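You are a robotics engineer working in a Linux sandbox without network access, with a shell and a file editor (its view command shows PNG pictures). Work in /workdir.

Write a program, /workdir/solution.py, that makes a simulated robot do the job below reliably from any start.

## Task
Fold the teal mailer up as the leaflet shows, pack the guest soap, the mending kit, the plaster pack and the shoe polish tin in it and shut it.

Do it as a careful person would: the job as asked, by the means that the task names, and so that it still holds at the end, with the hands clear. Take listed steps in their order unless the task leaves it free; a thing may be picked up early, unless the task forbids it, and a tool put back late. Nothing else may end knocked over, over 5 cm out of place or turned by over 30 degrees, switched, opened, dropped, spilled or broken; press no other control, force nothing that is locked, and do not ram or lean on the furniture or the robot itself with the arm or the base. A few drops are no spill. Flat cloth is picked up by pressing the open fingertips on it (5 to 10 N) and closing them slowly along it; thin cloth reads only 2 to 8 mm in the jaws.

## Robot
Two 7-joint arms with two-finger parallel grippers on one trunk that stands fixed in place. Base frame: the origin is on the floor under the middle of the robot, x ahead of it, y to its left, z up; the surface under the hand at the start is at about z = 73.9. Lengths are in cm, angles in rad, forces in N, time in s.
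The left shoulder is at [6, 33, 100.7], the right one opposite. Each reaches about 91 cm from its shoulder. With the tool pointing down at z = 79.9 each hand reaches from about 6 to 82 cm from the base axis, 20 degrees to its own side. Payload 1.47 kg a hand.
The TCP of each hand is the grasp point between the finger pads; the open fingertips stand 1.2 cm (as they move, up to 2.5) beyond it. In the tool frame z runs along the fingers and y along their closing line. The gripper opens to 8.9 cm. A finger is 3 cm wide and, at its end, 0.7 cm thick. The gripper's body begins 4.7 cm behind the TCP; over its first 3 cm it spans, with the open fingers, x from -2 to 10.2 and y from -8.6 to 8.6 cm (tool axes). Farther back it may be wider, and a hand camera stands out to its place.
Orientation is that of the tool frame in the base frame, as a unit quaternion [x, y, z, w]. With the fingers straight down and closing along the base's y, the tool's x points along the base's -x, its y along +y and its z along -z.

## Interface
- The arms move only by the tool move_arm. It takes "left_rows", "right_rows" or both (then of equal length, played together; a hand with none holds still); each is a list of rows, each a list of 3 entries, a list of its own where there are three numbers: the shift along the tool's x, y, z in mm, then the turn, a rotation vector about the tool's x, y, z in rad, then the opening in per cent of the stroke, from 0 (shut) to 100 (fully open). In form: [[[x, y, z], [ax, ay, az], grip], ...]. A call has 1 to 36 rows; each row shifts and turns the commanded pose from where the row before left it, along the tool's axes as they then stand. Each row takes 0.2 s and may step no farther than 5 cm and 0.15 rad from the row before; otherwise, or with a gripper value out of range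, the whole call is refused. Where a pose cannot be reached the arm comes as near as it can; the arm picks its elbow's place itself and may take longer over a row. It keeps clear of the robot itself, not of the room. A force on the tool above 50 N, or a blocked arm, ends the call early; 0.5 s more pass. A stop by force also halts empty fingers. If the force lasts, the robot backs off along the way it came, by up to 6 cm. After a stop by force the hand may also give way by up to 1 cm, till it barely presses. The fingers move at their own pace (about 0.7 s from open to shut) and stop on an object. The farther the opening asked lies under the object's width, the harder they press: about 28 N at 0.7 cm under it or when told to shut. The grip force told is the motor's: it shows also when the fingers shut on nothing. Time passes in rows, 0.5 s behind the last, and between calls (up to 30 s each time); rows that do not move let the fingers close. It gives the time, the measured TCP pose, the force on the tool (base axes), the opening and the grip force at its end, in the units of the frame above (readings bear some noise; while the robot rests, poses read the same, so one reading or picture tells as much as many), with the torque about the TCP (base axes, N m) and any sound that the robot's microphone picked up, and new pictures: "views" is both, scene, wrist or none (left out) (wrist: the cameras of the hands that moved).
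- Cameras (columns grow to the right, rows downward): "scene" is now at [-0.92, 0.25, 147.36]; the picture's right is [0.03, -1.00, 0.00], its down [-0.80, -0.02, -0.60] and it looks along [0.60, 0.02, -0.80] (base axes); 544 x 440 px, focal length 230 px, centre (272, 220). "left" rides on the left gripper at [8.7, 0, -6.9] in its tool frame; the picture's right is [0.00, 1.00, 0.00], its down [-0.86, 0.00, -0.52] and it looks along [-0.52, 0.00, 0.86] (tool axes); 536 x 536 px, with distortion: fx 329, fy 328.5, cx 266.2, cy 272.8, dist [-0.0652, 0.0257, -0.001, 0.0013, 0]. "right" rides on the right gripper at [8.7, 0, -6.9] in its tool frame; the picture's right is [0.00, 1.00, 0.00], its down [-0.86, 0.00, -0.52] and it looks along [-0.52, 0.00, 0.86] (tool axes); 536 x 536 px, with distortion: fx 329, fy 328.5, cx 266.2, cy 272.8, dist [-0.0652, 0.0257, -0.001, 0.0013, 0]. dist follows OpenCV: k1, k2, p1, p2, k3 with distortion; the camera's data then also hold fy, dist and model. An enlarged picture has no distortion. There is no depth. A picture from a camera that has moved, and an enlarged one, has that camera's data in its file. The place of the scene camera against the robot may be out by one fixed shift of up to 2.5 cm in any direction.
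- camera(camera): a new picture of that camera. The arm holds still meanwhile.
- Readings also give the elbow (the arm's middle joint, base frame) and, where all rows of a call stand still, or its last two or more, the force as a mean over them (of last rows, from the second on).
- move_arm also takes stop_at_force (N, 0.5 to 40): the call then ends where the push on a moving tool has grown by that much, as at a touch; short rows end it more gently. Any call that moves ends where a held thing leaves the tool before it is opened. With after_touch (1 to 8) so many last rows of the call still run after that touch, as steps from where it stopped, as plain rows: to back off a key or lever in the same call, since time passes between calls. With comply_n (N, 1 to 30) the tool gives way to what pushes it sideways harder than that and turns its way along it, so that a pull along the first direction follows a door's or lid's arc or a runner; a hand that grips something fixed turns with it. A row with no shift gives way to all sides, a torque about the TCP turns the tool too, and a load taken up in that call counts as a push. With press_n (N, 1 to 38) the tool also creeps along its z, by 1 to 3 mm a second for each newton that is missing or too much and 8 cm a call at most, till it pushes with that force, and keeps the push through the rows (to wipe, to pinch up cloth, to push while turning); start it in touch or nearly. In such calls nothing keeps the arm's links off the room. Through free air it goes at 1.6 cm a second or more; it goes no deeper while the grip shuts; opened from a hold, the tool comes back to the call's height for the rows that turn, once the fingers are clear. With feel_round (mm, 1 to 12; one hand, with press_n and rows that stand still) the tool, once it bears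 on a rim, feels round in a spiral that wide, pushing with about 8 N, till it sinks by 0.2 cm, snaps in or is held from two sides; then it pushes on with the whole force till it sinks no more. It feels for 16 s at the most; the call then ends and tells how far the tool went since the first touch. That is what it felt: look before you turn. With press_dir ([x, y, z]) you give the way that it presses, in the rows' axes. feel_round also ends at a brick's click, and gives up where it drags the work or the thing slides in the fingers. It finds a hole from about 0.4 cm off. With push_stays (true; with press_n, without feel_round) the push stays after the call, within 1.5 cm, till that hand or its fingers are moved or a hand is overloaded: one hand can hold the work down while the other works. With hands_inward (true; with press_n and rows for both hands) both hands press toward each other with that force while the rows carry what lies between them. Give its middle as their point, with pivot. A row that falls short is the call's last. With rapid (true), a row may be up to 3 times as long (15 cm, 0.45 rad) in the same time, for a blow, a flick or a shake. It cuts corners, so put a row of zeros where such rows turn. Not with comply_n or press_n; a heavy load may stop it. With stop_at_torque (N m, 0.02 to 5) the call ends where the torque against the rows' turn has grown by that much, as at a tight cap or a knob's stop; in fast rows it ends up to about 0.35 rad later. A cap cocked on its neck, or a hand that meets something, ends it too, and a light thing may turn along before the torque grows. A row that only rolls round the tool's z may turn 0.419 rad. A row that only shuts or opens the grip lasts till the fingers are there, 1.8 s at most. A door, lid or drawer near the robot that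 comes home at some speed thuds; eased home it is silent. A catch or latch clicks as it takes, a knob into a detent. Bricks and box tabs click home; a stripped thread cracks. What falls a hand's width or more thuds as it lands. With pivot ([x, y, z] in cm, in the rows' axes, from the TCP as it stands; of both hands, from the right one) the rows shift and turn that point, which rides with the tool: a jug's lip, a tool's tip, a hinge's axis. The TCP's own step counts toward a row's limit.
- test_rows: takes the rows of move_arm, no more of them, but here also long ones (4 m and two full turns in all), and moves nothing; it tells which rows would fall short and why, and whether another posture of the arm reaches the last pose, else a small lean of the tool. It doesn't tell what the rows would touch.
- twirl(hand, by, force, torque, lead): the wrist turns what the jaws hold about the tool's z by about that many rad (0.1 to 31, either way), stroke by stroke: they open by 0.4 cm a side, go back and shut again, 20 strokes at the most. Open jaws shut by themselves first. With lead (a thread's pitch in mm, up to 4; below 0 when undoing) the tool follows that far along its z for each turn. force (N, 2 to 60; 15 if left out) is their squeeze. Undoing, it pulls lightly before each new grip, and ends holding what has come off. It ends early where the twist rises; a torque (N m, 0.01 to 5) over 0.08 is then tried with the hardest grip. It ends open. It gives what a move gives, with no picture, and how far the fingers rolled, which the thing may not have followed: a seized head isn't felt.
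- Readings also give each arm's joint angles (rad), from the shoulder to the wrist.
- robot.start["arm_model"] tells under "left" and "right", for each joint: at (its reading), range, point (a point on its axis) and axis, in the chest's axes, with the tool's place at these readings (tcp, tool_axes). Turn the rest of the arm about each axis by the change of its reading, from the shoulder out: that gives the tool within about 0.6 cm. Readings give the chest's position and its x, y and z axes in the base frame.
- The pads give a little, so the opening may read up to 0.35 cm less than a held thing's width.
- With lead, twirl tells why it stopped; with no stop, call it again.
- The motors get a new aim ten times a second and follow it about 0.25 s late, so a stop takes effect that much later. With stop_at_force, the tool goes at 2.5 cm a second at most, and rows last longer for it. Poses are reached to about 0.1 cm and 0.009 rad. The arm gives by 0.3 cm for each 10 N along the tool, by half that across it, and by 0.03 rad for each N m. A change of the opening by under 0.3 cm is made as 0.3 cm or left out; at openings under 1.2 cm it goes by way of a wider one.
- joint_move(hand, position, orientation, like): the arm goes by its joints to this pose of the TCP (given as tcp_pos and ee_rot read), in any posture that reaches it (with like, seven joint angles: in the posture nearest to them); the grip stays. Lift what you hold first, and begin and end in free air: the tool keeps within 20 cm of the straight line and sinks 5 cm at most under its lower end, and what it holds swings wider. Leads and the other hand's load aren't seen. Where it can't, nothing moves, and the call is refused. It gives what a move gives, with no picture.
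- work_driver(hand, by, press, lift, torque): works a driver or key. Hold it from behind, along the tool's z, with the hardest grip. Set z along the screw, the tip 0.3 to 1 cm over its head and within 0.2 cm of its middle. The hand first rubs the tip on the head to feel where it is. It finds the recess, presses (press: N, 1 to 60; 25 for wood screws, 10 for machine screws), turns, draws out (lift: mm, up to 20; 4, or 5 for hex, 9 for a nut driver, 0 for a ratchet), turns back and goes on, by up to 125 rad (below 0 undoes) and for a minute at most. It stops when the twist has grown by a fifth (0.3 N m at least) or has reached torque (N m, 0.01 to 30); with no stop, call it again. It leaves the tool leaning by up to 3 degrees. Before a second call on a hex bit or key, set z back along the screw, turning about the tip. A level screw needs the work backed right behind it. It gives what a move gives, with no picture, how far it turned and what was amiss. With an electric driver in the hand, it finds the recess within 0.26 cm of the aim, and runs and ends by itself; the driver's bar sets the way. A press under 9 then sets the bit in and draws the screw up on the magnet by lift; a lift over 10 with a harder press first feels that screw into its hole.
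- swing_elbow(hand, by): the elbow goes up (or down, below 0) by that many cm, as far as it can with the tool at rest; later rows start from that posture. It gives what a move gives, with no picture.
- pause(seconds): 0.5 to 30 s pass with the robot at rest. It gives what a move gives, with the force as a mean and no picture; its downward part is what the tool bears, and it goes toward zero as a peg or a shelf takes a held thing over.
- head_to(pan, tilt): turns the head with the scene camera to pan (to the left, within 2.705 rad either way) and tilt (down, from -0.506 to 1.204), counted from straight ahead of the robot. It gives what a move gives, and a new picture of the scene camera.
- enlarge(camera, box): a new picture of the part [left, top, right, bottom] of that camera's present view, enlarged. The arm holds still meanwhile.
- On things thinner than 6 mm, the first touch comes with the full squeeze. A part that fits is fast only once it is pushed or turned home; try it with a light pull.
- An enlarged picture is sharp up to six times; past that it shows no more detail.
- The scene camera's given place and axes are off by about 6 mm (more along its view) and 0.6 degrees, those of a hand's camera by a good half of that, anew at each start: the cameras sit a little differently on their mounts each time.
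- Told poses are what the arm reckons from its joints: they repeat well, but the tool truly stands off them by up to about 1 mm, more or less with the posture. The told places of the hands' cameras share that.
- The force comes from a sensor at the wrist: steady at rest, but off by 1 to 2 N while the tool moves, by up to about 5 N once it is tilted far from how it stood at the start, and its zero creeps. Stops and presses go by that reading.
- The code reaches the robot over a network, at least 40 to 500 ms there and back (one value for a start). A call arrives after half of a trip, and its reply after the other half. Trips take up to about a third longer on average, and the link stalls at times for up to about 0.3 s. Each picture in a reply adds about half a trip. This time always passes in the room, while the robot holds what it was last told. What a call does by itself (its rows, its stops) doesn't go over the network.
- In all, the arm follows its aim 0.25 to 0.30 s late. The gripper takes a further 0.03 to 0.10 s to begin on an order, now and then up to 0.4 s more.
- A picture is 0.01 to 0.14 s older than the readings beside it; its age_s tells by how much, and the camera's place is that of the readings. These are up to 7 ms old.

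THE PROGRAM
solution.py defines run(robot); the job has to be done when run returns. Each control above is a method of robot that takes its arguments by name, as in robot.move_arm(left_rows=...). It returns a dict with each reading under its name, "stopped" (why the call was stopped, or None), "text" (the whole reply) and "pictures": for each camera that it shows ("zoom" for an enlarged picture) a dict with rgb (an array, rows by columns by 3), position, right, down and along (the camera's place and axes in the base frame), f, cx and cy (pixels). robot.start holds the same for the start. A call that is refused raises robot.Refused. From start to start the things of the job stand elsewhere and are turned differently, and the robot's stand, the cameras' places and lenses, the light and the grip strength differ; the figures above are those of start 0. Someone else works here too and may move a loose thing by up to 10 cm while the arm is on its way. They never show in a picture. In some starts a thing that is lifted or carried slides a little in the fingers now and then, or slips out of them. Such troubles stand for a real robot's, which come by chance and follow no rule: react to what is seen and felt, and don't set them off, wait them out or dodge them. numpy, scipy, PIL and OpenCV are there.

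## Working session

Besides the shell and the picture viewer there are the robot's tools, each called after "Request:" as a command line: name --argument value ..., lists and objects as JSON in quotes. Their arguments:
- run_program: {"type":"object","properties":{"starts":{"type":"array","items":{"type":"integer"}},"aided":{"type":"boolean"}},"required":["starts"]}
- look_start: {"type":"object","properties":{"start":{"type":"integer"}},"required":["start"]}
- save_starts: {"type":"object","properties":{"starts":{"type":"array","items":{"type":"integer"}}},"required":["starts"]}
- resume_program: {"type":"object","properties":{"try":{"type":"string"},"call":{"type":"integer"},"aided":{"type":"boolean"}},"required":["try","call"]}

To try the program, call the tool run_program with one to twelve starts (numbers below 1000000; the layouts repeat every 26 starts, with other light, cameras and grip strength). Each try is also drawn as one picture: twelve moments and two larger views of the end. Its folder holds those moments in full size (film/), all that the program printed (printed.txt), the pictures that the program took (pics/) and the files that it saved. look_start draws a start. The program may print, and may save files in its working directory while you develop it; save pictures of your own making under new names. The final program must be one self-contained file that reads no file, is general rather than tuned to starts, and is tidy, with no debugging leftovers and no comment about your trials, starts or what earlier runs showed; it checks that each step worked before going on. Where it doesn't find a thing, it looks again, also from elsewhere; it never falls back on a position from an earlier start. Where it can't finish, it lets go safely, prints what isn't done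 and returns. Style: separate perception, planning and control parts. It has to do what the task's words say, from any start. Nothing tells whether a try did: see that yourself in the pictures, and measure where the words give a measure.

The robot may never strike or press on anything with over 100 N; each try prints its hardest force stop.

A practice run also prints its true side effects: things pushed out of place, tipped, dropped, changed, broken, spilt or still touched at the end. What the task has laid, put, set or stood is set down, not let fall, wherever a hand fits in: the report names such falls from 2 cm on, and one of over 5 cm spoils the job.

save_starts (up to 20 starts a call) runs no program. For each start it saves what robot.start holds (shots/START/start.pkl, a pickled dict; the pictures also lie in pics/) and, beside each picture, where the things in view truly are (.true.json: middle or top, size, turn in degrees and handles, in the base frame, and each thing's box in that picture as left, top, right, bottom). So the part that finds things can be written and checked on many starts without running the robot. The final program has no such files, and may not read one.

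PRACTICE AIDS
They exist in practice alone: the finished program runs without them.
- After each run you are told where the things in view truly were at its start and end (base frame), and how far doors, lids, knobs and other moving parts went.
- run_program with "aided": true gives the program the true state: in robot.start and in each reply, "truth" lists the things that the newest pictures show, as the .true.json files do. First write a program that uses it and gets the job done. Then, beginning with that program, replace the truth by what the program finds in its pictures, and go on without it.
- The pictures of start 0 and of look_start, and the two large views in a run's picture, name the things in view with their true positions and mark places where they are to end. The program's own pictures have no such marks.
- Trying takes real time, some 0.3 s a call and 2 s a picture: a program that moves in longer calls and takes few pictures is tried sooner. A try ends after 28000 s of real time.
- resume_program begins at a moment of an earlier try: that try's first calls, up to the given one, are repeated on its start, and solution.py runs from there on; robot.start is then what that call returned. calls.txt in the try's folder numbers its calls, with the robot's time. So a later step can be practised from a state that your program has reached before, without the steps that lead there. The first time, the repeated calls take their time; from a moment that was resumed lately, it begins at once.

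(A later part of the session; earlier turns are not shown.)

Request:
run_program --starts '[0]' --aided true

```text
start 0: the program ran to its end; ended at 19 s after 20 calls; force stops 0; side effects: none; picture: runs/003_start0/film.png
truly, at the start (base frame, cm): teal mailer middle [50.1, 3.7, 74.0], turned -86.0 degrees; guest soap middle [52.0, 36.0, 74.8], turned 112.0 degrees; teal mailer inside top [50.5, 3.7, 74.2], turned -86.0 degrees; mending kit middle [61.9, 24.0, 74.7], turned 136.0 degrees; plaster pack middle [44.0, -29.6, 74.7], turned -74.0 degrees; shoe polish tin middle [64.4, -31.6, 74.7], turned -98.0 degrees; teal mailer left inner wall middle [48.8, 23.0, 74.0], turned to 0.0 degrees (shut 90.0, open 0.0); teal mailer left wall top middle [49.0, 19.7, 74.0], turned to 0.0 degrees (shut 90.0, open 0.0); teal mailer left outer wall middle [49.2, 16.3, 74.0], turned to -0.0 degrees (shut 90.0, open 0.0); teal mailer left front ear middle [41.0, 14.7, 74.0], turned to -0.0 degrees (shut 90.0, open 0.0); teal mailer left back ear middle [57.6, 15.9, 74.0], turned to 0.0 degrees (shut 90.0, open 0.0); teal mailer left lid wing middle [66.1, 15.5, 74.0], turned to 0.0 degrees (shut 90.0, open 0.0); teal mailer front wall middle [41.7, 3.1, 74.0], turned to 0.0 degrees (shut 90.0, open 0.0); teal mailer right front ear middle [42.7, -8.5, 74.0], turned to -0.0 degrees (shut 90.0, open 0.0); teal mailer back wall middle [58.6, 4.3, 74.0], turned to -0.0 degrees (shut 90.0, open 0.0); teal mailer right wall top middle [51.3, -12.3, 74.0], turned to 0.0 degrees (shut 90.0, open 0.0)
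truly, at the end (base frame, cm): teal mailer middle [50.1, 3.7, 74.0], turned -86.0 degrees; guest soap middle [52.0, 36.0, 74.8], turned 112.0 degrees; teal mailer inside top [50.5, 3.7, 74.2], turned -86.0 degrees; mending kit middle [61.9, 24.0, 74.7], turned 136.0 degrees; plaster pack middle [44.0, -29.6, 74.7], turned -74.0 degrees; shoe polish tin middle [64.4, -31.6, 74.7], turned -98.0 degrees; teal mailer left inner wall middle [48.8, 23.0, 74.0], turned to 0.0 degrees (shut 90.0, open 0.0); teal mailer left wall top middle [49.0, 19.7, 74.0], turned to 0.0 degrees (shut 90.0, open 0.0); teal mailer left front ear middle [41.0, 14.7, 74.0], turned to -0.0 degrees (shut 90.0, open 0.0); teal mailer left outer wall middle [49.2, 16.3, 74.0], turned to -0.0 degrees (shut 90.0, open 0.0); teal mailer left back ear middle [57.6, 15.9, 74.0], turned to 0.0 degrees (shut 90.0, open 0.0)
truly, parts that move: teal mailer left inner wall turns from 90 (shut) to 0 (open) degrees: 0 at the start, 0 to 0 on the way, 0 at the end; teal mailer left wall top turns from 90 (shut) to 0 (open) degrees: 0 at the start, 0 to 0 on the way, 0 at the end; teal mailer left outer wall turns from 90 (shut) to 0 (open) degrees: -0 at the start, -0 to -0 on the way, -0 at the end; teal mailer left front ear turns from 90 (shut) to 0 (open) degrees: -0 at the start, -0 to -0 on the way, -0 at the end; teal mailer left back ear turns from 90 (shut) to 0 (open) degrees: 0 at the start, 0 to 0 on the way, 0 at the end; teal mailer left lid wing turns from 90 (shut) to 0 (open) degrees: 0 at the start, 0 to 0 on the way, 0 at the end; teal mailer front wall turns from 90 (shut) to 0 (open) degrees: 0 at the start, 0 to 0 on the way, 0 at the end; teal mailer right front ear turns from 90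 (shut) to 0 (open) degrees: -0 at the start, -0 to -0 on the way, -0 at the end
andles': [[57.1, 17.6, 74.0]], 'moves': 'turns', 'axis': [1.0, 0.07, 0.0], 'pivot': [58.0, 13.5, 74.0], 'now': 0.0, 'shut_open': [90.0, 0.0]}]
['teal mailer', 'guest soap', 'teal mailer inside', 'mending kit', 'plaster pack', 'shoe polish tin', 'teal mailer right back ear', 'teal mailer right outer wall', 'teal mailer back wall', 'teal mailer right wall top', 'teal mailer right inner wall', 'teal mailer right lid wing', 'teal mailer right front ear', 'teal mailer lid', 'teal mailer front wall', 'teal mailer left back ear']
['teal mailer', 'guest soap', 'teal mailer inside', 'mending kit', 'plaster pack', 'shoe polish tin', 'teal mailer right back ear', 'teal mailer right outer wall', 'teal mailer back wall', 'teal mailer right wall top', 'teal mailer right inner wall', 'teal mailer right lid wing', 'teal mailer right front ear', 'teal mailer lid', 'teal mailer front wall', 'teal mailer left back ear']
['teal mailer', 'guest soap', 'teal mailer inside', 'mending kit', 'plaster pack', 'shoe polish tin', 'teal mailer right back ear', 'teal mailer right outer wall', 'teal mailer back wall', 'teal mailer right wall top', 'teal mailer right inner wall', 'teal mailer right lid wing', 'teal mailer right front ear', 'teal mailer lid', 'teal mailer front wall', 'teal mailer left back ear']
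['teal mailer', 'guest soap', 'teal mailer inside', 'mending kit', 'plaster pack', 'shoe polish tin', 'teal mailer right back ear', 'teal mailer right outer wall', 'teal mailer back wall', 'teal mailer right wall top', 'teal mailer right inner wall', 'teal mailer right lid wing', 'teal mailer right front ear', 'teal mailer lid', 'teal mailer front wall', 'teal mailer left back ear']
time_s: 14.1
left_tcp_pos: [39.96, 39.97, 105.02]
left_ee_rot: [0.0, 1.0, -0.002, 0.001]
left_force: [-0.1, 0.0, 0.1]
left_wrist_torque: [0.0, -0.01, 0.0]
left_gripper_width: 8.88
left_grip_force: 0.0
left_joint angles: [1.194, -0.972, -0.885, 2.175, -0.696, 1.679, -2.644]
left_elbow: [1.6, 55.3, 120.01]
right_tcp_pos: [69.12, -17.3, 99.97]
right_ee_rot: [-0.001, 0.985, 0.0, 0.172]
right_force: [-0.4, 0.2, 0.0]
right_wrist_torque: [-0.04, -0.05, 0.0]
right_gripper_width: 8.88
right_grip_force: 0.1
right_joint angles: [0.852, 0.443, -0.714, 1.592, 0.271, 0.874, -3.047]
right_elbow: [19.19, -23.1, 125.51]
right joints allow a turn about the tool's z of: [6.283, 0.0]
chest position: [-0.01, -0.0, 100.68]
chest axes: [[1.0, 0.0, 0.0], [0.0, 1.0, 0.0001], [0.0, -0.0001, 1.0]]
head pan, tilt: [0.026, 0.925]
```

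```bash
cd /workdir; ls runs/003_start0 runs/003_start0/*/; cat runs/003_start0/calls.txt | cut -c1-200; cut -c1-300 runs/003_start0/printed.txt | head -90
```

```text
runs/003_start0:
calls.txt
film
film.png
pics
printed.txt
solution.py

runs/003_start0/film/:
00_0s.png
01_0s.png
02_2s.png
03_2s.png
04_2s.png
05_10s.png
06_10s.png
07_19s.png
08_19s.png
09_19s.png
10_19s.png
11_19s.png

runs/003_start0/pics/:
000_left.json
000_left.png
000_right.json
000_right.png
000_scene.json
000_scene.png
001_scene.json
001_scene.png
002_zoom.json
002_zoom.png
003_zoom.json
003_zoom.png
004_zoom.json
004_zoom.png
005_zoom.json
005_zoom.png
006_zoom.json
006_zoom.png
007_zoom.json
007_zoom.png
008_zoom.json
008_zoom.png
009_zoom.json
009_zoom.png
010_zoom.json
010_zoom.png
011_zoom.json
011_zoom.png
012_zoom.json
012_zoom.png
013_right.json
013_right.png
015_zoom.json
015_zoom.png
016_zoom.json
016_zoom.png
017_zoom.json
017_zoom.png
018_zoom.json
018_zoom.png
019_right.json
019_right.png
020_zoom.json
020_zoom.png
1 2.4 s move_arm
2 2.9 s enlarge
3 3.2 s enlarge
4 3.6 s enlarge
5 4.0 s enlarge
6 4.5 s enlarge
7 4.9 s enlarge
8 5.3 s enlarge
9 5.7 s enlarge
10 6.1 s enlarge
11 6.5 s enlarge
12 6.9 s enlarge
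13 10.3 s move_arm
14 10.7 s enlarge
15 11.1 s enlarge
16 11.5 s enlarge
17 11.9 s enlarge
18 14.1 s move_arm
19 14.5 s enlarge
20 18.6 s move_arm
time_s: 2.4
left_tcp_pos: [39.91, 40.0, 105.04]
left_ee_rot: [0.0, 1.0, -0.002, 0.001]
left_force: [0.0, -0.1, 0.1]
left_wrist_torque: [0.01, 0.0, 0.0]
left_gripper_width: 8.88
left_grip_force: 0.0
left_joint angles: [1.192, -0.974, -0.883, 2.175, -0.696, 1.681, -2.644]
left_elbow: [1.52, 55.29, 119.88]
right_tcp_pos: [40.01, -40.03, 105.02]
right_ee_rot: [0.0, 1.0, 0.001, 0.0]
right_force: [0.1, 0.6, -0.1]
right_wrist_torque: [-0.09, 0.01, 0.0]
right_gripper_width: 8.88
right_grip_force: 0.0
right_joint angles: [0.737, -0.637, -0.702, 2.213, -0.396, 1.452, -2.953]
right_elbow: [-2.2, -44.99, 126.58]
left joints allow a turn about the tool's z of: [1.047, -6.283]
right joints allow a turn about the tool's z of: [6.283, -1.047]
chest position: [-0.01, 0.01, 100.68]
chest axes: [[1.0, 0.0, 0.0], [0.0, 1.0, 0.0], [0.0, 0.0, 1.0]]
head pan, tilt: [0.026, 0.925]
[{'name': 'teal mailer', 'centre': [50.1, 3.7, 74.0], 'size': [19.1, 10.8, 0.3], 'yaw': -86.0, 'tilt': 0, 'foot_top_z': [73.9, 74.2]}, {'name': 'guest soap', 'centre': [52.0, 36.0, 74.8], 'size': [5.6, 3.8, 1.8], 'yaw': 112.0, 'tilt': 0, 'foot_top_z': [73.9, 75.7]}, {'name': 'teal mailer inside', 't
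3.89 times; it has an f, cx and cy of its own
[{'name': 'teal mailer', 'centre': [50.1, 3.7, 74.0], 'size': [19.1, 10.8, 0.3], 'yaw': -86.0, 'tilt': 0, 'foot_top_z': [73.9, 74.2]}, {'name': 'guest soap', 'centre': [52.0, 36.0, 74.8], 'size': [5.6, 3.8, 1.8], 'yaw': 112.0, 'tilt': 0, 'foot_top_z': [73.9, 75.7]}, {'name': 'teal mailer inside', 't
time_s: 10.3
left_tcp_pos: [39.92, 39.99, 105.03]
left_ee_rot: [0.0, 1.0, -0.002, 0.001]
left_force: [-0.1, 0.1, -0.1]
left_wrist_torque: [0.0, -0.01, 0.0]
left_gripper_width: 8.88
left_grip_force: 0.0
left_joint angles: [1.192, -0.972, -0.883, 2.175, -0.696, 1.681, -2.644]
left_elbow: [1.52, 55.29, 119.88]
right_tcp_pos: [55.02, -3.5, 100.9]
right_ee_rot: [0.001, 0.974, 0.001, -0.225]
right_force: [0.2, 0.0, 0.1]
right_wrist_torque: [0.0, 0.05, -0.03]
right_gripper_width: 8.88
right_grip_force: 0.0
right_joint angles: [0.534, 1.019, -0.461, 0.379, 0.593, 2.196, -2.695]
right_elbow: [30.81, -21.1, 112.1]
right hand out of reach, approached as far as the arm can: row 11 (row 11: the arm is stretched; short by 3.9 cm and 0.052 rad)
right joints allow a turn about the tool's z of: [5.76, -0.349]
chest position: [-0.02, 0.01, 100.68]
chest axes: [[1.0, 0.0, 0.0002], [0.0, 1.0, 0.0], [-0.0002, 0.0, 1.0]]
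head pan, tilt: [0.026, 0.925]
[{'name': 'teal mailer', 'centre': [50.1, 3.7, 74.0], 'size': [19.1, 10.8, 0.3], 'yaw': -86.0, 'tilt': 0, 'foot_top_z': [73.9, 74.2]}, {'name': 'guest soap', 'centre': [52.0, 36.0, 74.8], 'size': [5.6, 3.8, 1.8], 'yaw': 112.0, 'tilt': 0, 'foot_top_z': [73.9, 75.7]}, {'name': 'teal mailer inside', 't
['teal mailer', 'guest soap', 'teal mailer inside', 'mending kit', 'plaster pack', 'shoe polish tin', 'teal mailer right back ear', 'teal mailer right outer wall', 'teal mailer back wall', 'teal mailer right wall top', 'teal mailer right inner wall', 'teal mailer right lid wing', 'teal mailer right 
['teal mailer', 'guest soap', 'teal mailer inside', 'mending kit', 'plaster pack', 'shoe polish tin', 'teal mailer right back ear', 'teal mailer right outer wall', 'teal mailer back wall', 'teal mailer right wall top', 'teal mailer right inner wall', 'teal mailer right lid wing', 'teal mailer right 
['teal mailer', 'guest soap', 'teal mailer inside', 'mending kit', 'plaster pack', 'shoe polish tin', 'teal mailer right back ear', 'teal mailer right outer wall', 'teal mailer back wall', 'teal mailer right wall top', 'teal mailer right inner wall', 'teal mailer right lid wing', 'teal mailer right 
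['teal mailer', 'guest soap', 'teal mailer inside', 'mending kit', 'plaster pack', 'shoe polish tin', 'teal mailer right back ear', 'teal mailer right outer wall', 'teal mailer back wall', 'teal mailer right wall top', 'teal mailer right inner wall', 'teal mailer right lid wing', 'teal mailer right 
time_s: 14.1
left_tcp_pos: [39.96, 39.97, 105.02]
left_ee_rot: [0.0, 1.0, -0.002, 0.001]
left_force: [-0.1, 0.0, 0.1]
left_wrist_torque: [0.0, -0.01, 0.0]
left_gripper_width: 8.88
left_grip_force: 0.0
left_joint angles: [1.194, -0.972, -0.885, 2.175, -0.696, 1.679, -2.644]
left_elbow: [1.6, 55.3, 120.01]
right_tcp_pos: [69.12, -17.3, 99.97]
right_ee_rot: [-0.001, 0.985, 0.0, 0.172]
right_force: [-0.4, 0.2, 0.0]
right_wrist_torque: [-0.04, -0.05, 0.0]
right_gripper_width: 8.88
right_grip_force: 0.1
right_joint angles: [0.852, 0.443, -0.714, 1.592, 0.271, 0.874, -3.047]
right_elbow: [19.19, -23.1, 125.51]
right joints allow a turn about the tool's z of: [6.283, 0.0]
chest position: [-0.01, -0.0, 100.68]
chest axes: [[1.0, 0.0, 0.0], [0.0, 1.0, 0.0001], [0.0, -0.0001, 1.0]]
head pan, tilt: [0.026, 0.925]
```

View /workdir/runs/003_start0/film.png

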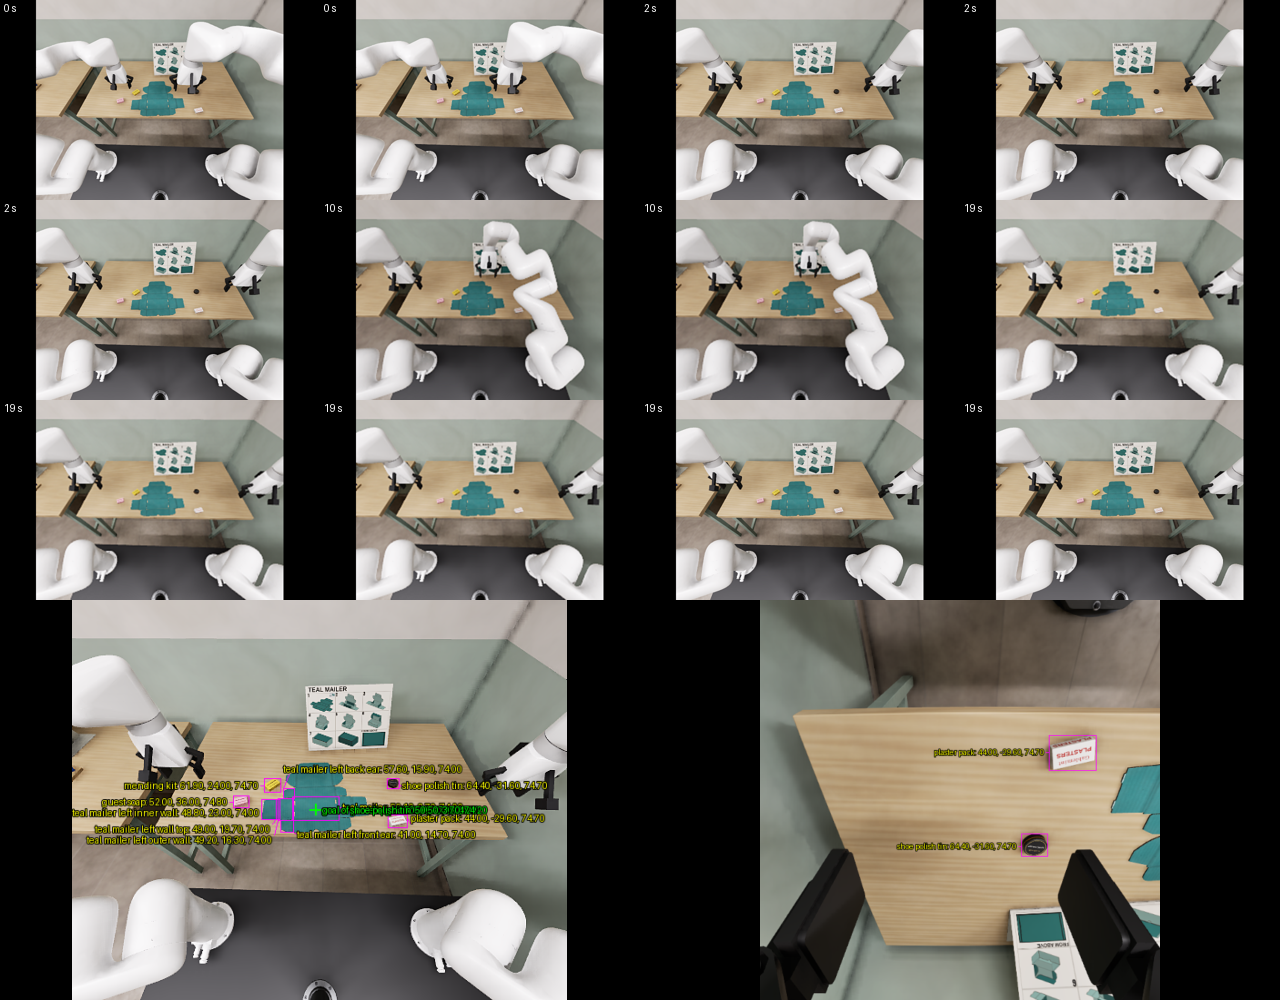

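```bash
cd /workdir; cat > dev/mont.py <<'E'
#!/usr/bin/env python3
"""mont.py out cols size files..."""
import sys,cv2,numpy as np,os
out,cols,size=sys.argv[1],int(sys.argv[2]),int(sys.argv[3])
ims=[]
for f in sys.argv[4:]:
    im=cv2.imread(f); s=size/max(im.shape[:2]); im=cv2.resize(im,None,fx=s,fy=s,interpolation=cv2.INTER_AREA if s<1 else cv2.INTER_CUBIC)
    cv2.putText(im,os.path.basename(f)[:-4],(3,14),0,0.5,(0,0,255),1,cv2.LINE_AA); ims.append(im)
H=max(i.shape[0] for i in ims); W=max(i.shape[1] for i in ims)
ims=[cv2.copyMakeBorder(i,0,H-i.shape[0],0,W-i.shape[1],0) for i in ims]
while len(ims)%cols: ims.append(ims[0]*0)
cv2.imwrite(out,np.vstack([np.hstack(ims[i:i+cols]) for i in range(0,len(ims),cols)]))
E
chmod +x dev/mont.py; P=runs/003_start0/pics; dev/mont.py /tmp/a.png 2 700 $P/002_zoom.png $P/020_zoom.png $P/019_right.png $P/013_right.png; dev/mont.py /tmp/b.png 3 480 $P/00[3-9]_zoom.png $P/01[01]_zoom.png
```

```text
(no output)
```

View /tmp/a.png

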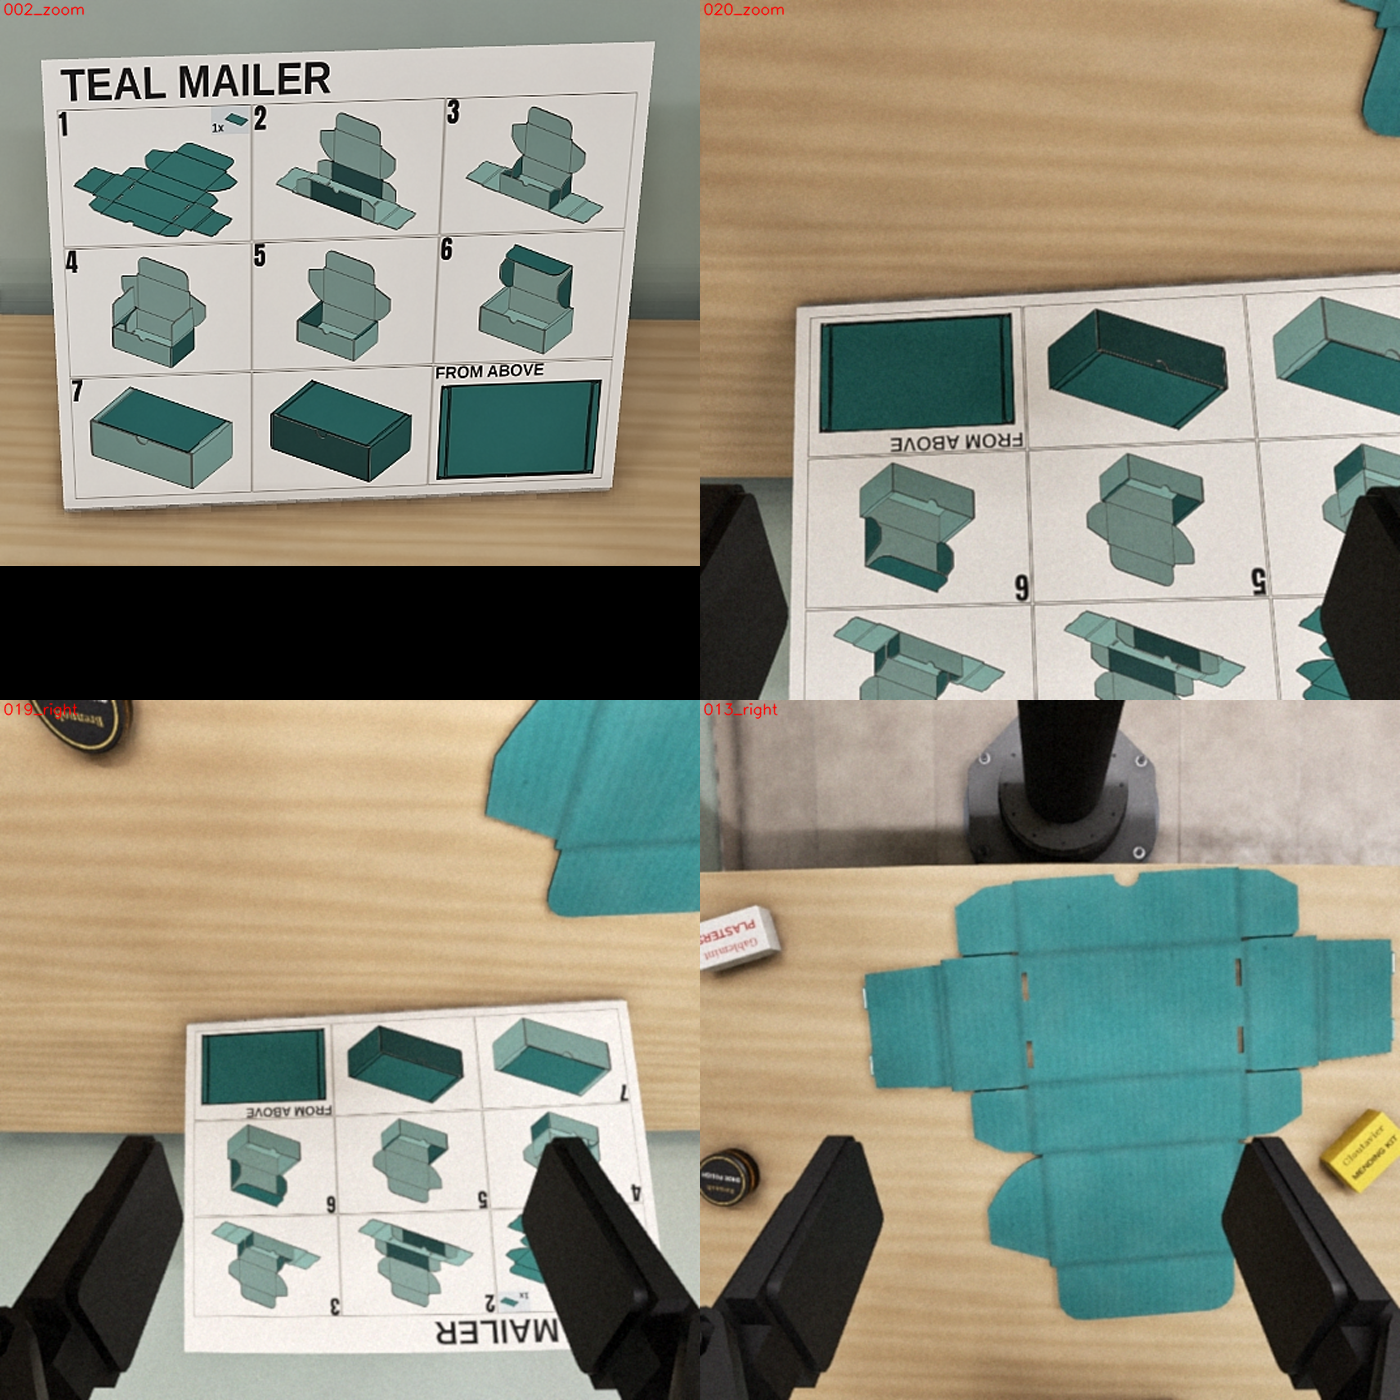

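View /tmp/b.png

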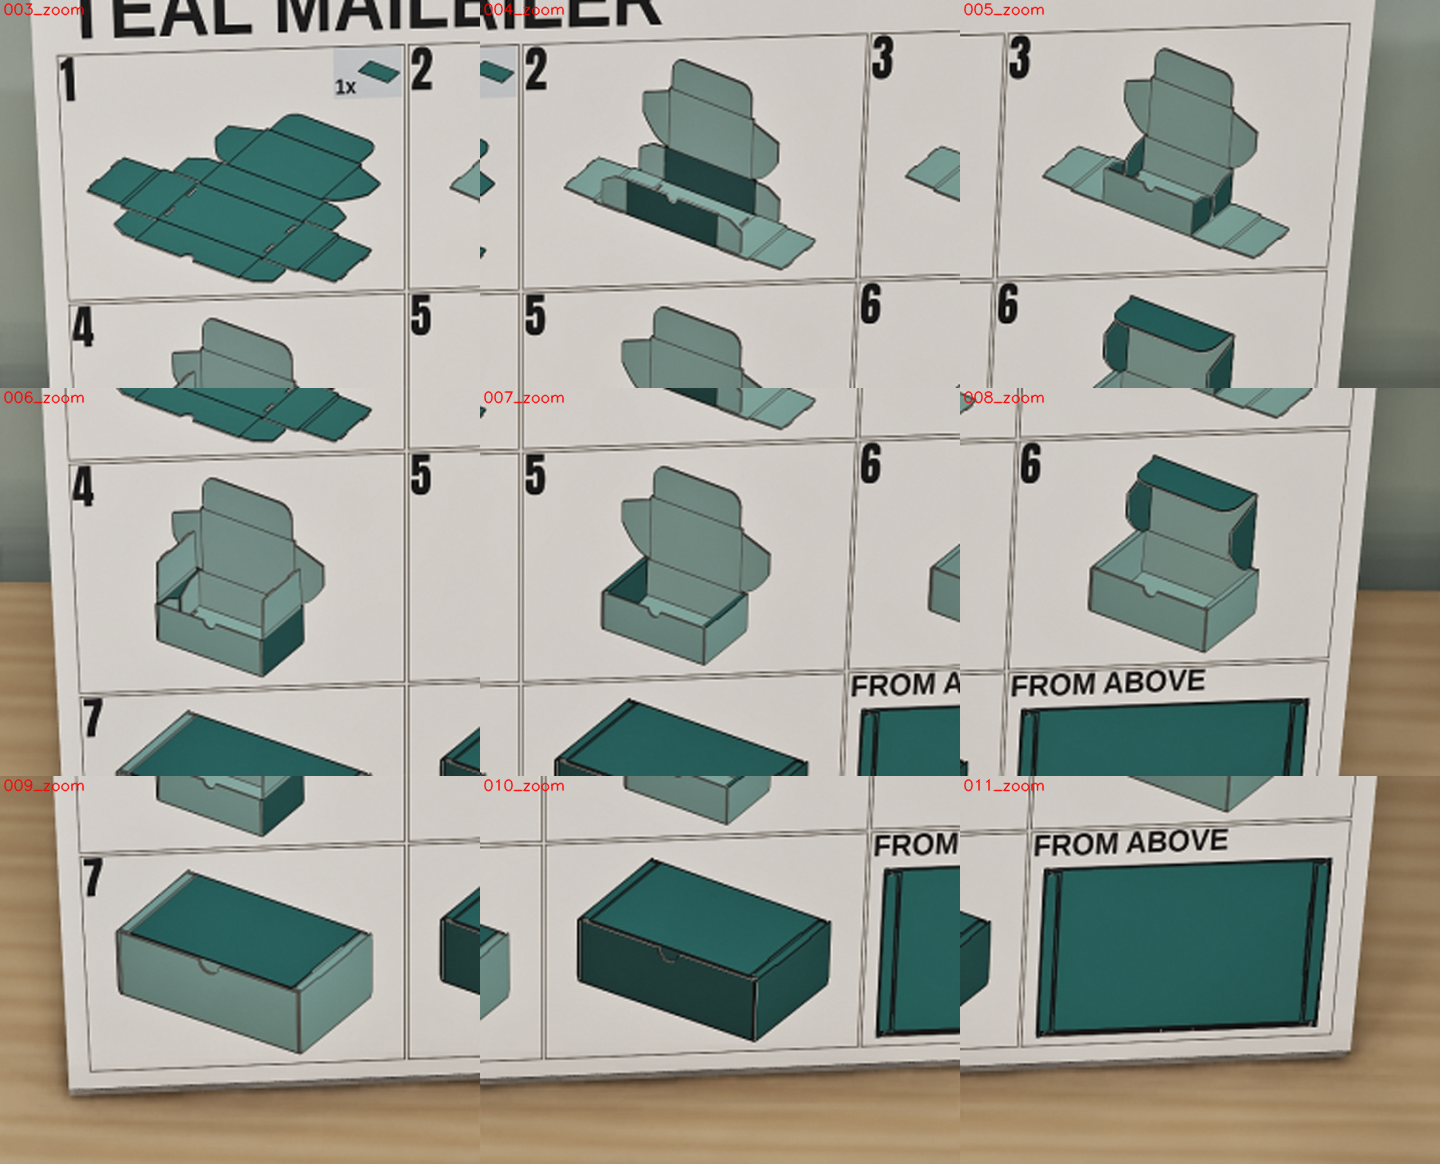

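```bash
cd /workdir; cat > /tmp/a.py <<'E'
import json,pickle,numpy as np,cv2,collections
acc=collections.defaultdict(list)
for s in range(26):
    T={}
    for c in ['scene','left','right']:
        for t in json.load(open(f'shots/{s}/pics/000_{c}.true.json'))['things']: T[t['name']]=t
    m=T['teal mailer']; a=np.radians(m['yaw']+90); R=np.array([[np.cos(a),-np.sin(a),0],[np.sin(a),np.cos(a),0],[0,0,1]]); c=np.array(m['centre'][:2]+[m['foot_top_z'][0]])
    acc['mailer z'].append([m['centre'][2]-c[2],m['foot_top_z'][1]-c[2],0])
    for n,t in T.items():
        for k in ('centre','pivot','handles','top'):
            if k in t and n.startswith('teal'): acc[n+' '+k].append(R.T@(np.ravel(t[k])[:3]-c))
for k in sorted(acc): print(k,len(acc[k]),np.round(np.mean(acc[k],0),2))
print(T.keys())
for s in (2,):
    for t in json.load(open(f'shots/{s}/pics/000_scene.true.json'))['things']:
        if 'lid' in t['name'] or 'tuck' in t['name']: print(t)
E
python3 /tmp/a.py
cat > dev/rect.py <<'E'
import json,numpy as np,cv2
def load(f):
    c=json.load(open(f[:-4]+'.json')); c={k:(np.array(v) if isinstance(v,list) else v) for k,v in c.items()}; c['rgb']=cv2.imread(f)[...,::-1].copy(); return c
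def project(c,P):
    d=np.asarray(P)-c['position']; z=d@c['along']; x=d@c['right']/z; y=d@c['down']/z
    if 'dist' in c:
        k1,k2,p1,p2,k3=c['dist']; r2=x*x+y*y; k=1+k1*r2+k2*r2**2+k3*r2**3
        x,y=x*k+2*p1*x*y+p2*(r2+2*x*x),y*k+p1*(r2+2*y*y)+2*p2*x*y
    return np.stack([c['f']*x+c['cx'],c.get('fy',c['f'])*y+c['cy']],-1)
E
cat > /tmp/b.py <<'E'
import sys; sys.path.insert(0,'dev')
from rect import *
a=np.radians(4.0); R=np.array([[np.cos(a),-np.sin(a),0],[np.sin(a),np.cos(a),0],[0,0,1]]); c0=np.array([50.1,3.7,74.15])
S=30
u=np.arange(30,-14,-1/S); v=np.arange(25,-25,-1/S); U,V=np.meshgrid(u,v,indexing='ij')
P=np.stack([U,V,0*U],-1)@R.T+c0
out=np.zeros(U.shape+(3,),np.uint8)
for f in ['013_right','015_zoom','016_zoom','017_zoom','018_zoom']:
    c=load(f'runs/003_start0/pics/{f}.png'); q=project(c,P).astype(np.float32)-0.5
    im=cv2.remap(c['rgb'],q[...,0],q[...,1],cv2.INTER_CUBIC); m=(q>2).all(-1)&(q[...,0]<c['rgb'].shape[1]-3)&(q[...,1]<c['rgb'].shape[0]-3); out[m]=im[m]
for k in range(-25,31):
    col=(255,255,0) if k%5==0 else (255,255,255)
    for j in range(-25,26): cv2.circle(out,(int((25-j)*S),int((30-k)*S)),2 if (k%5==0 and j%5==0) else 1,(255,0,0) if (k%5==0 or j%5==0) else (255,255,255),-1)
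cv2.imwrite('/tmp/a.png',out[...,::-1])
E
python3 /tmp/b.py; cat runs/003_start0/pics/015_zoom.json
```

```text
mailer z 26 [0.15 0.3  0.  ]
teal mailer back wall centre 13 [8.47 0.01 0.17]
teal mailer back wall pivot 13 [ 5.4  -0.    0.17]
teal mailer centre 26 [0.   0.   0.15]
teal mailer front wall centre 16 [-8.44 -0.02  0.15]
teal mailer front wall pivot 16 [-5.4  -0.01  0.15]
teal mailer inside top 26 [0.41 0.01 0.3 ]
teal mailer left back ear centre 13 [ 8.31 11.62  0.17]
teal mailer left back ear handles 13 [ 7.92 13.44  0.17]
teal mailer left back ear pivot 13 [8.52 9.25 0.17]
teal mailer left front ear centre 21 [-8.32 11.6   0.15]
teal mailer left front ear handles 21 [-7.94 13.43  0.15]
teal mailer left front ear pivot 21 [-8.53  9.22  0.15]
teal mailer left inner wall centre 17 [-1.000e-02  1.936e+01  1.500e-01]
teal mailer left inner wall handles 17 [-2.00e-02  2.16e+01  1.50e-01]
teal mailer left inner wall pivot 17 [-1.000e-02  1.635e+01  1.500e-01]
teal mailer left lid wing centre 8 [16.79 10.62  0.19]
teal mailer left lid wing handles 8 [17.89 12.79  0.19]
teal mailer left lid wing pivot 8 [16.61  8.38  0.19]
teal mailer left outer wall centre 19 [ 0.   12.64  0.15]
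teal mailer left outer wall pivot 19 [0.   9.58 0.15]
teal mailer left wall top centre 18 [ 0.02 16.04  0.15]
teal mailer left wall top pivot 18 [ 0.   15.68  0.15]
teal mailer lid centre 10 [16.75  0.    0.17]
teal mailer lid pivot 10 [11.52  0.02  0.17]
teal mailer right back ear centre 21 [  8.33 -11.61   0.15]
teal mailer right back ear handles 21 [  7.94 -13.43   0.15]
teal mailer right back ear pivot 21 [ 8.55 -9.23  0.15]
teal mailer right front ear centre 20 [ -8.27 -11.64   0.14]
teal mailer right front ear handles 20 [ -7.88 -13.46   0.14]
teal mailer right front ear pivot 20 [-8.49 -9.25  0.14]
teal mailer right inner wall centre 21 [  0.05 -19.36   0.15]
teal mailer right inner wall handles 21 [  0.04 -21.57   0.15]
teal mailer right inner wall pivot 21 [  0.04 -16.35   0.15]
teal mailer right lid wing centre 16 [ 16.79 -10.66   0.16]
teal mailer right lid wing handles 16 [ 17.87 -12.81   0.16]
teal mailer right lid wing pivot 16 [16.59 -8.43  0.16]
teal mailer right outer wall centre 21 [ 1.000e-02 -1.266e+01  1.500e-01]
teal mailer right outer wall pivot 21 [ 0.02 -9.57  0.15]
teal mailer right wall top centre 21 [  0.04 -16.04   0.14]
teal mailer right wall top pivot 21 [  0.04 -15.69   0.14]
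teal mailer tuck flap centre 5 [24.67 -0.06  0.2 ]
teal mailer tuck flap handles 5 [26.58 -0.05  0.2 ]
teal mailer tuck flap pivot 5 [ 2.196e+01 -1.000e-02  2.000e-01]
dict_keys(['teal mailer', 'guest soap', 'teal mailer inside', 'mending kit', 'plaster pack', 'shoe polish tin', 'teal mailer right front ear', 'teal mailer right wall top', 'teal mailer right outer wall', 'teal mailer right inner wall', 'teal mailer front wall', 'teal mailer right back ear', 'teal mailer left inner wall', 'teal mailer left wall top', 'teal mailer left outer wall', 'teal mailer left back ear'])
{'name': 'teal mailer left lid wing', 'centre': [51.6, -16.0, 74.4], 'handles': [[50.8, -18.3, 74.4]], 'moves': 'turns', 'axis': [-0.99, -0.15, 0.0], 'pivot': [51.4, -13.8, 74.4], 'now': 0.0, 'shut_open': [90.0, 0.0], 'box': [297, 241, 313, 259]}
{'name': 'teal mailer tuck flap', 'centre': [42.1, -6.7, 74.4], 'handles': [[40.2, -7.0, 74.4]], 'moves': 'turns', 'axis': [-0.15, 0.99, 0.0], 'pivot': [44.8, -6.3, 74.4], 'now': -0.0, 'shut_open': [90.0, 0.0], 'box': [263, 261, 304, 279]}
{'name': 'teal mailer lid', 'centre': [49.9, -5.5, 74.4], 'moves': 'turns', 'axis': [-0.15, 0.99, 0.0], 'pivot': [55.1, -4.7, 74.4], 'now': -0.0, 'shut_open': [90.0, 0.0], 'box': [258, 240, 303, 268]}
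{'name': 'teal mailer right lid wing', 'centre': [48.3, 5.1, 74.4], 'handles': [[46.9, 7.1, 74.4]], 'moves': 'turns', 'axis': [0.99, 0.15, 0.0], 'pivot': [48.8, 2.9, 74.4], 'now': 0.0, 'shut_open': [90.0, 0.0], 'box': [247, 247, 261, 266]}
{"position": [50.27, -3.5, 110.86], "right": [0.0012, 1.0, 0.0001], "down": [0.996, -0.0012, 0.0884], "along": [0.0884, -0.0001, -0.996], "f": 629.9, "cx": 532.5, "cy": 544.6, "age_s": 0.051}
```

View /tmp/a.png

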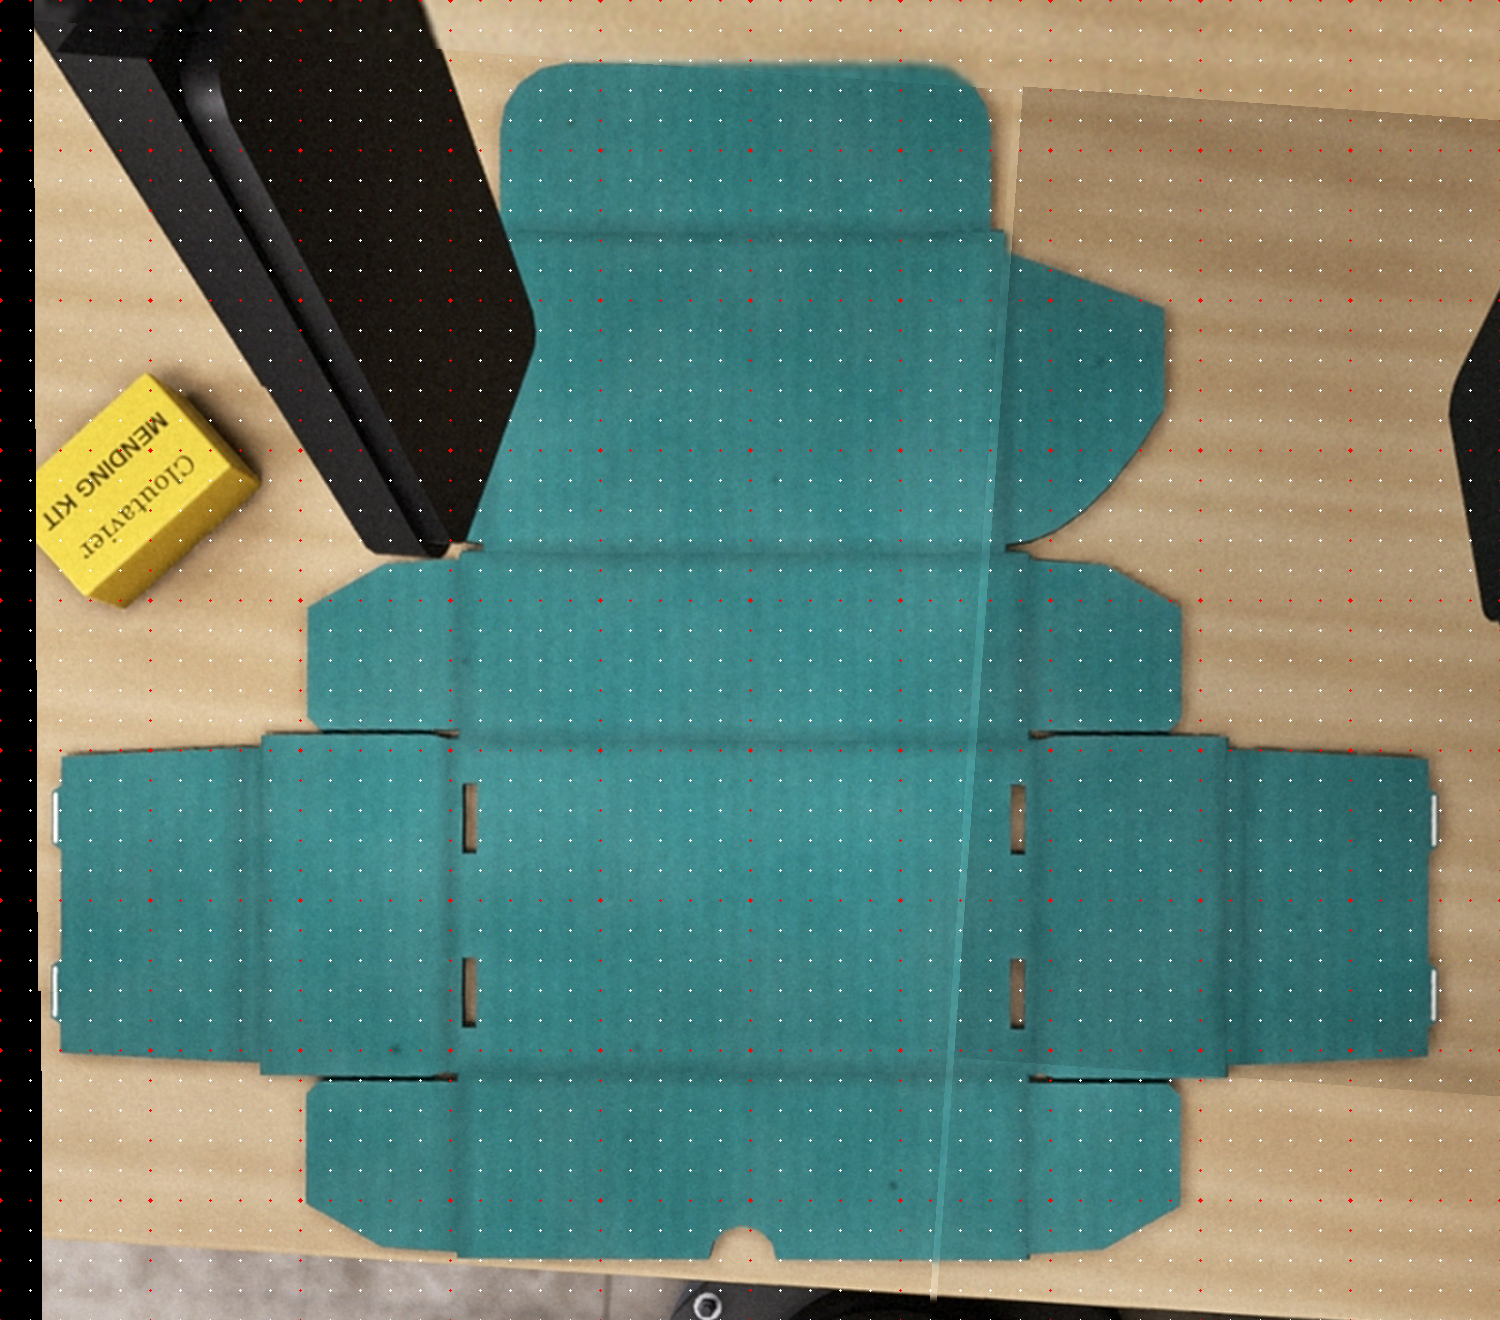

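```bash
cd /workdir
cat > dev/base0.py <<'E'
import numpy as np, cv2, json, pickle, time
from scipy.spatial.transform import Rotation as Rot, Slerp
np.set_printoptions(precision=2, suppress=True, linewidth=200)
DOWN = np.diag([-1.0, 1.0, -1.0])
def Rz(a): return Rot.from_euler('z', a, degrees=True).as_matrix()
def Ry(a): return Rot.from_euler('y', a, degrees=True).as_matrix()
def Rx(a): return Rot.from_euler('x', a, degrees=True).as_matrix()
def V(*a): return np.array(a, float)
def unit(v): return np.asarray(v, float) / np.linalg.norm(v)
def frame(z, x):
    z = unit(z); x = unit(np.asarray(x, float) - z * (z @ np.asarray(x, float))); return np.stack([x, np.cross(z, x), z], 1)
SHORT = {'front wall':'F','back wall':'B','lid':'LID','tuck flap':'TUCK'}
for s_, S_ in (('left','l'),('right','r')):
    for a_, b_ in (('inner wall','IN'),('wall top','TOP'),('outer wall','OUT'),('front ear','FE'),('back ear','BE'),('lid wing','W')): SHORT[s_+' '+a_] = S_+b_
def truth_line(r):
    if not r.get('truth'): return ''
    o = []; m = ''
    for t in r['truth']:
        if t['name'] == 'teal mailer': m = f"M{t['centre']} y{t['yaw']:.0f} t{t['tilt']} "
        if 'now' in t: o.append(f"{SHORT[t['name'][12:]]}={t['now']:.0f}")
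    return m + ' '.join(sorted(x for x in o if not x.endswith(('=0','=-0'))))
class Bot:
    def __init__(s, robot):
        s.r = robot; s.last = robot.start
        s.p = {}; s.R = {}; s.g = {}
        for h in ('left', 'right'):
            s.sync(h); s.g[h] = min(100, max(0,s.last[h + '_gripper_width'] / 8.88 * 100))
    def sync(s, h):
        s.p[h] = np.array(s.last[h + '_tcp_pos'], float); s.R[h] = Rot.from_quat(s.last[h + '_ee_rot']).as_matrix()
    def show(s, tag, hands=('left','right')):
        r = s.last
        extra = [l for l in r['text'].split('\n') if not l.startswith(('time_s','left_','right_','chest','head','left joints','right joints'))]
        print(tag, f"t{r['time_s']}", *[f"{h[0]}:{V(*r[h+'_tcp_pos'])} F{V(*r[h+'_force'])} w{r[h+'_gripper_width']}" for h in hands], truth_line(r), extra or '')
    def go(s, step=4.0, astep=0.14, **kw):
        """each hand: (p,R,g) or list of them"""
        tg = {h: kw.pop(h) for h in ('left', 'right') if h in kw}
        tg = {h: (t if isinstance(t, list) else [t]) for h, t in tg.items()}
        rows = {h: [] for h in tg}
        for k in range(max(len(t) for t in tg.values())):
            cur = {h: t[min(k, len(t) - 1)] for h, t in tg.items()}
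            n = 1
            for h, (p, R, g) in cur.items():
                n = max(n, int(np.ceil(np.linalg.norm(np.array(p) - s.p[h]) / step)), int(np.ceil(Rot.from_matrix(s.R[h].T @ R).magnitude() / astep)))
            for h, (p, R, g) in cur.items():
                rv = Rot.from_matrix(s.R[h].T @ R).as_rotvec() / n; d = (np.array(p) - s.p[h]) / n; Rc = s.R[h]
                for i in range(n):
                    rows[h].append([(Rc.T @ d * 10).tolist(), rv.tolist(), float(g)]); Rc = Rc @ Rot.from_rotvec(rv).as_matrix()
                s.p[h] = np.array(p, float); s.R[h] = R; s.g[h] = g
        n = len(next(iter(rows.values()))); views = kw.pop('views', None)
        for i in range(0, n, 36):
            if views and i + 36 >= n: kw['views'] = views
            s.last = s.r.move_arm(**{h + '_rows': r[i:i + 36] for h, r in rows.items()}, **kw)
            if s.last['stopped'] or 'out of reach' in s.last['text'] or 'press_n' in kw:
                for h in tg: s.sync(h)
                break
        return s.last
def mailer_frame(r):
    m = next(t for t in r['truth'] if t['name'] == 'teal mailer')
    return V(m['centre'][0], m['centre'][1], m['foot_top_z'][0]), Rz(m['yaw'] + 90)
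def zoom(robot, cam, P, half, name='scene'):
    d = np.asarray(P) - cam['position']; z = d @ cam['along']
    x, y = cam['f'] * d @ cam['right'] / z + cam['cx'], cam['f'] * d @ cam['down'] / z + cam['cy']; h = half * cam['f'] / z
    return robot.enlarge(camera=name, box=[int(x - h * 1.236), int(y - h), int(x + h * 1.236), int(y + h)])
E
cat dev/base0.py > solution.py; cat >> solution.py <<'E'
def run(robot):
    t0=time.time()
    b = Bot(robot)
    b.go(right=([40, -40, 105], DOWN, 100))
    r = robot.head_to(pan=0, tilt=0.7854); cam = r['pictures']['scene']; print({k:v for k,v in cam.items() if k!='rgb'})
    C = cam['position'] + cam['along'] * 55
    for x in (-cam['along'], -cam['down']):
        R = frame([0,-1,0], -x if x[0]<0 else x)
        for g in (100, 50, 0):
            b.go(left=(C, R, g)); b.go(left=(C, R, g)); b.show('g', ['left']); print(b.last['left_ee_rot'])
            zoom(robot, cam, C + V(0,5,0), 9)
        zoom(robot, cam, C + V(0,14,0), 17)
    print(time.time()-t0)
E
```

```text
(no output)
```

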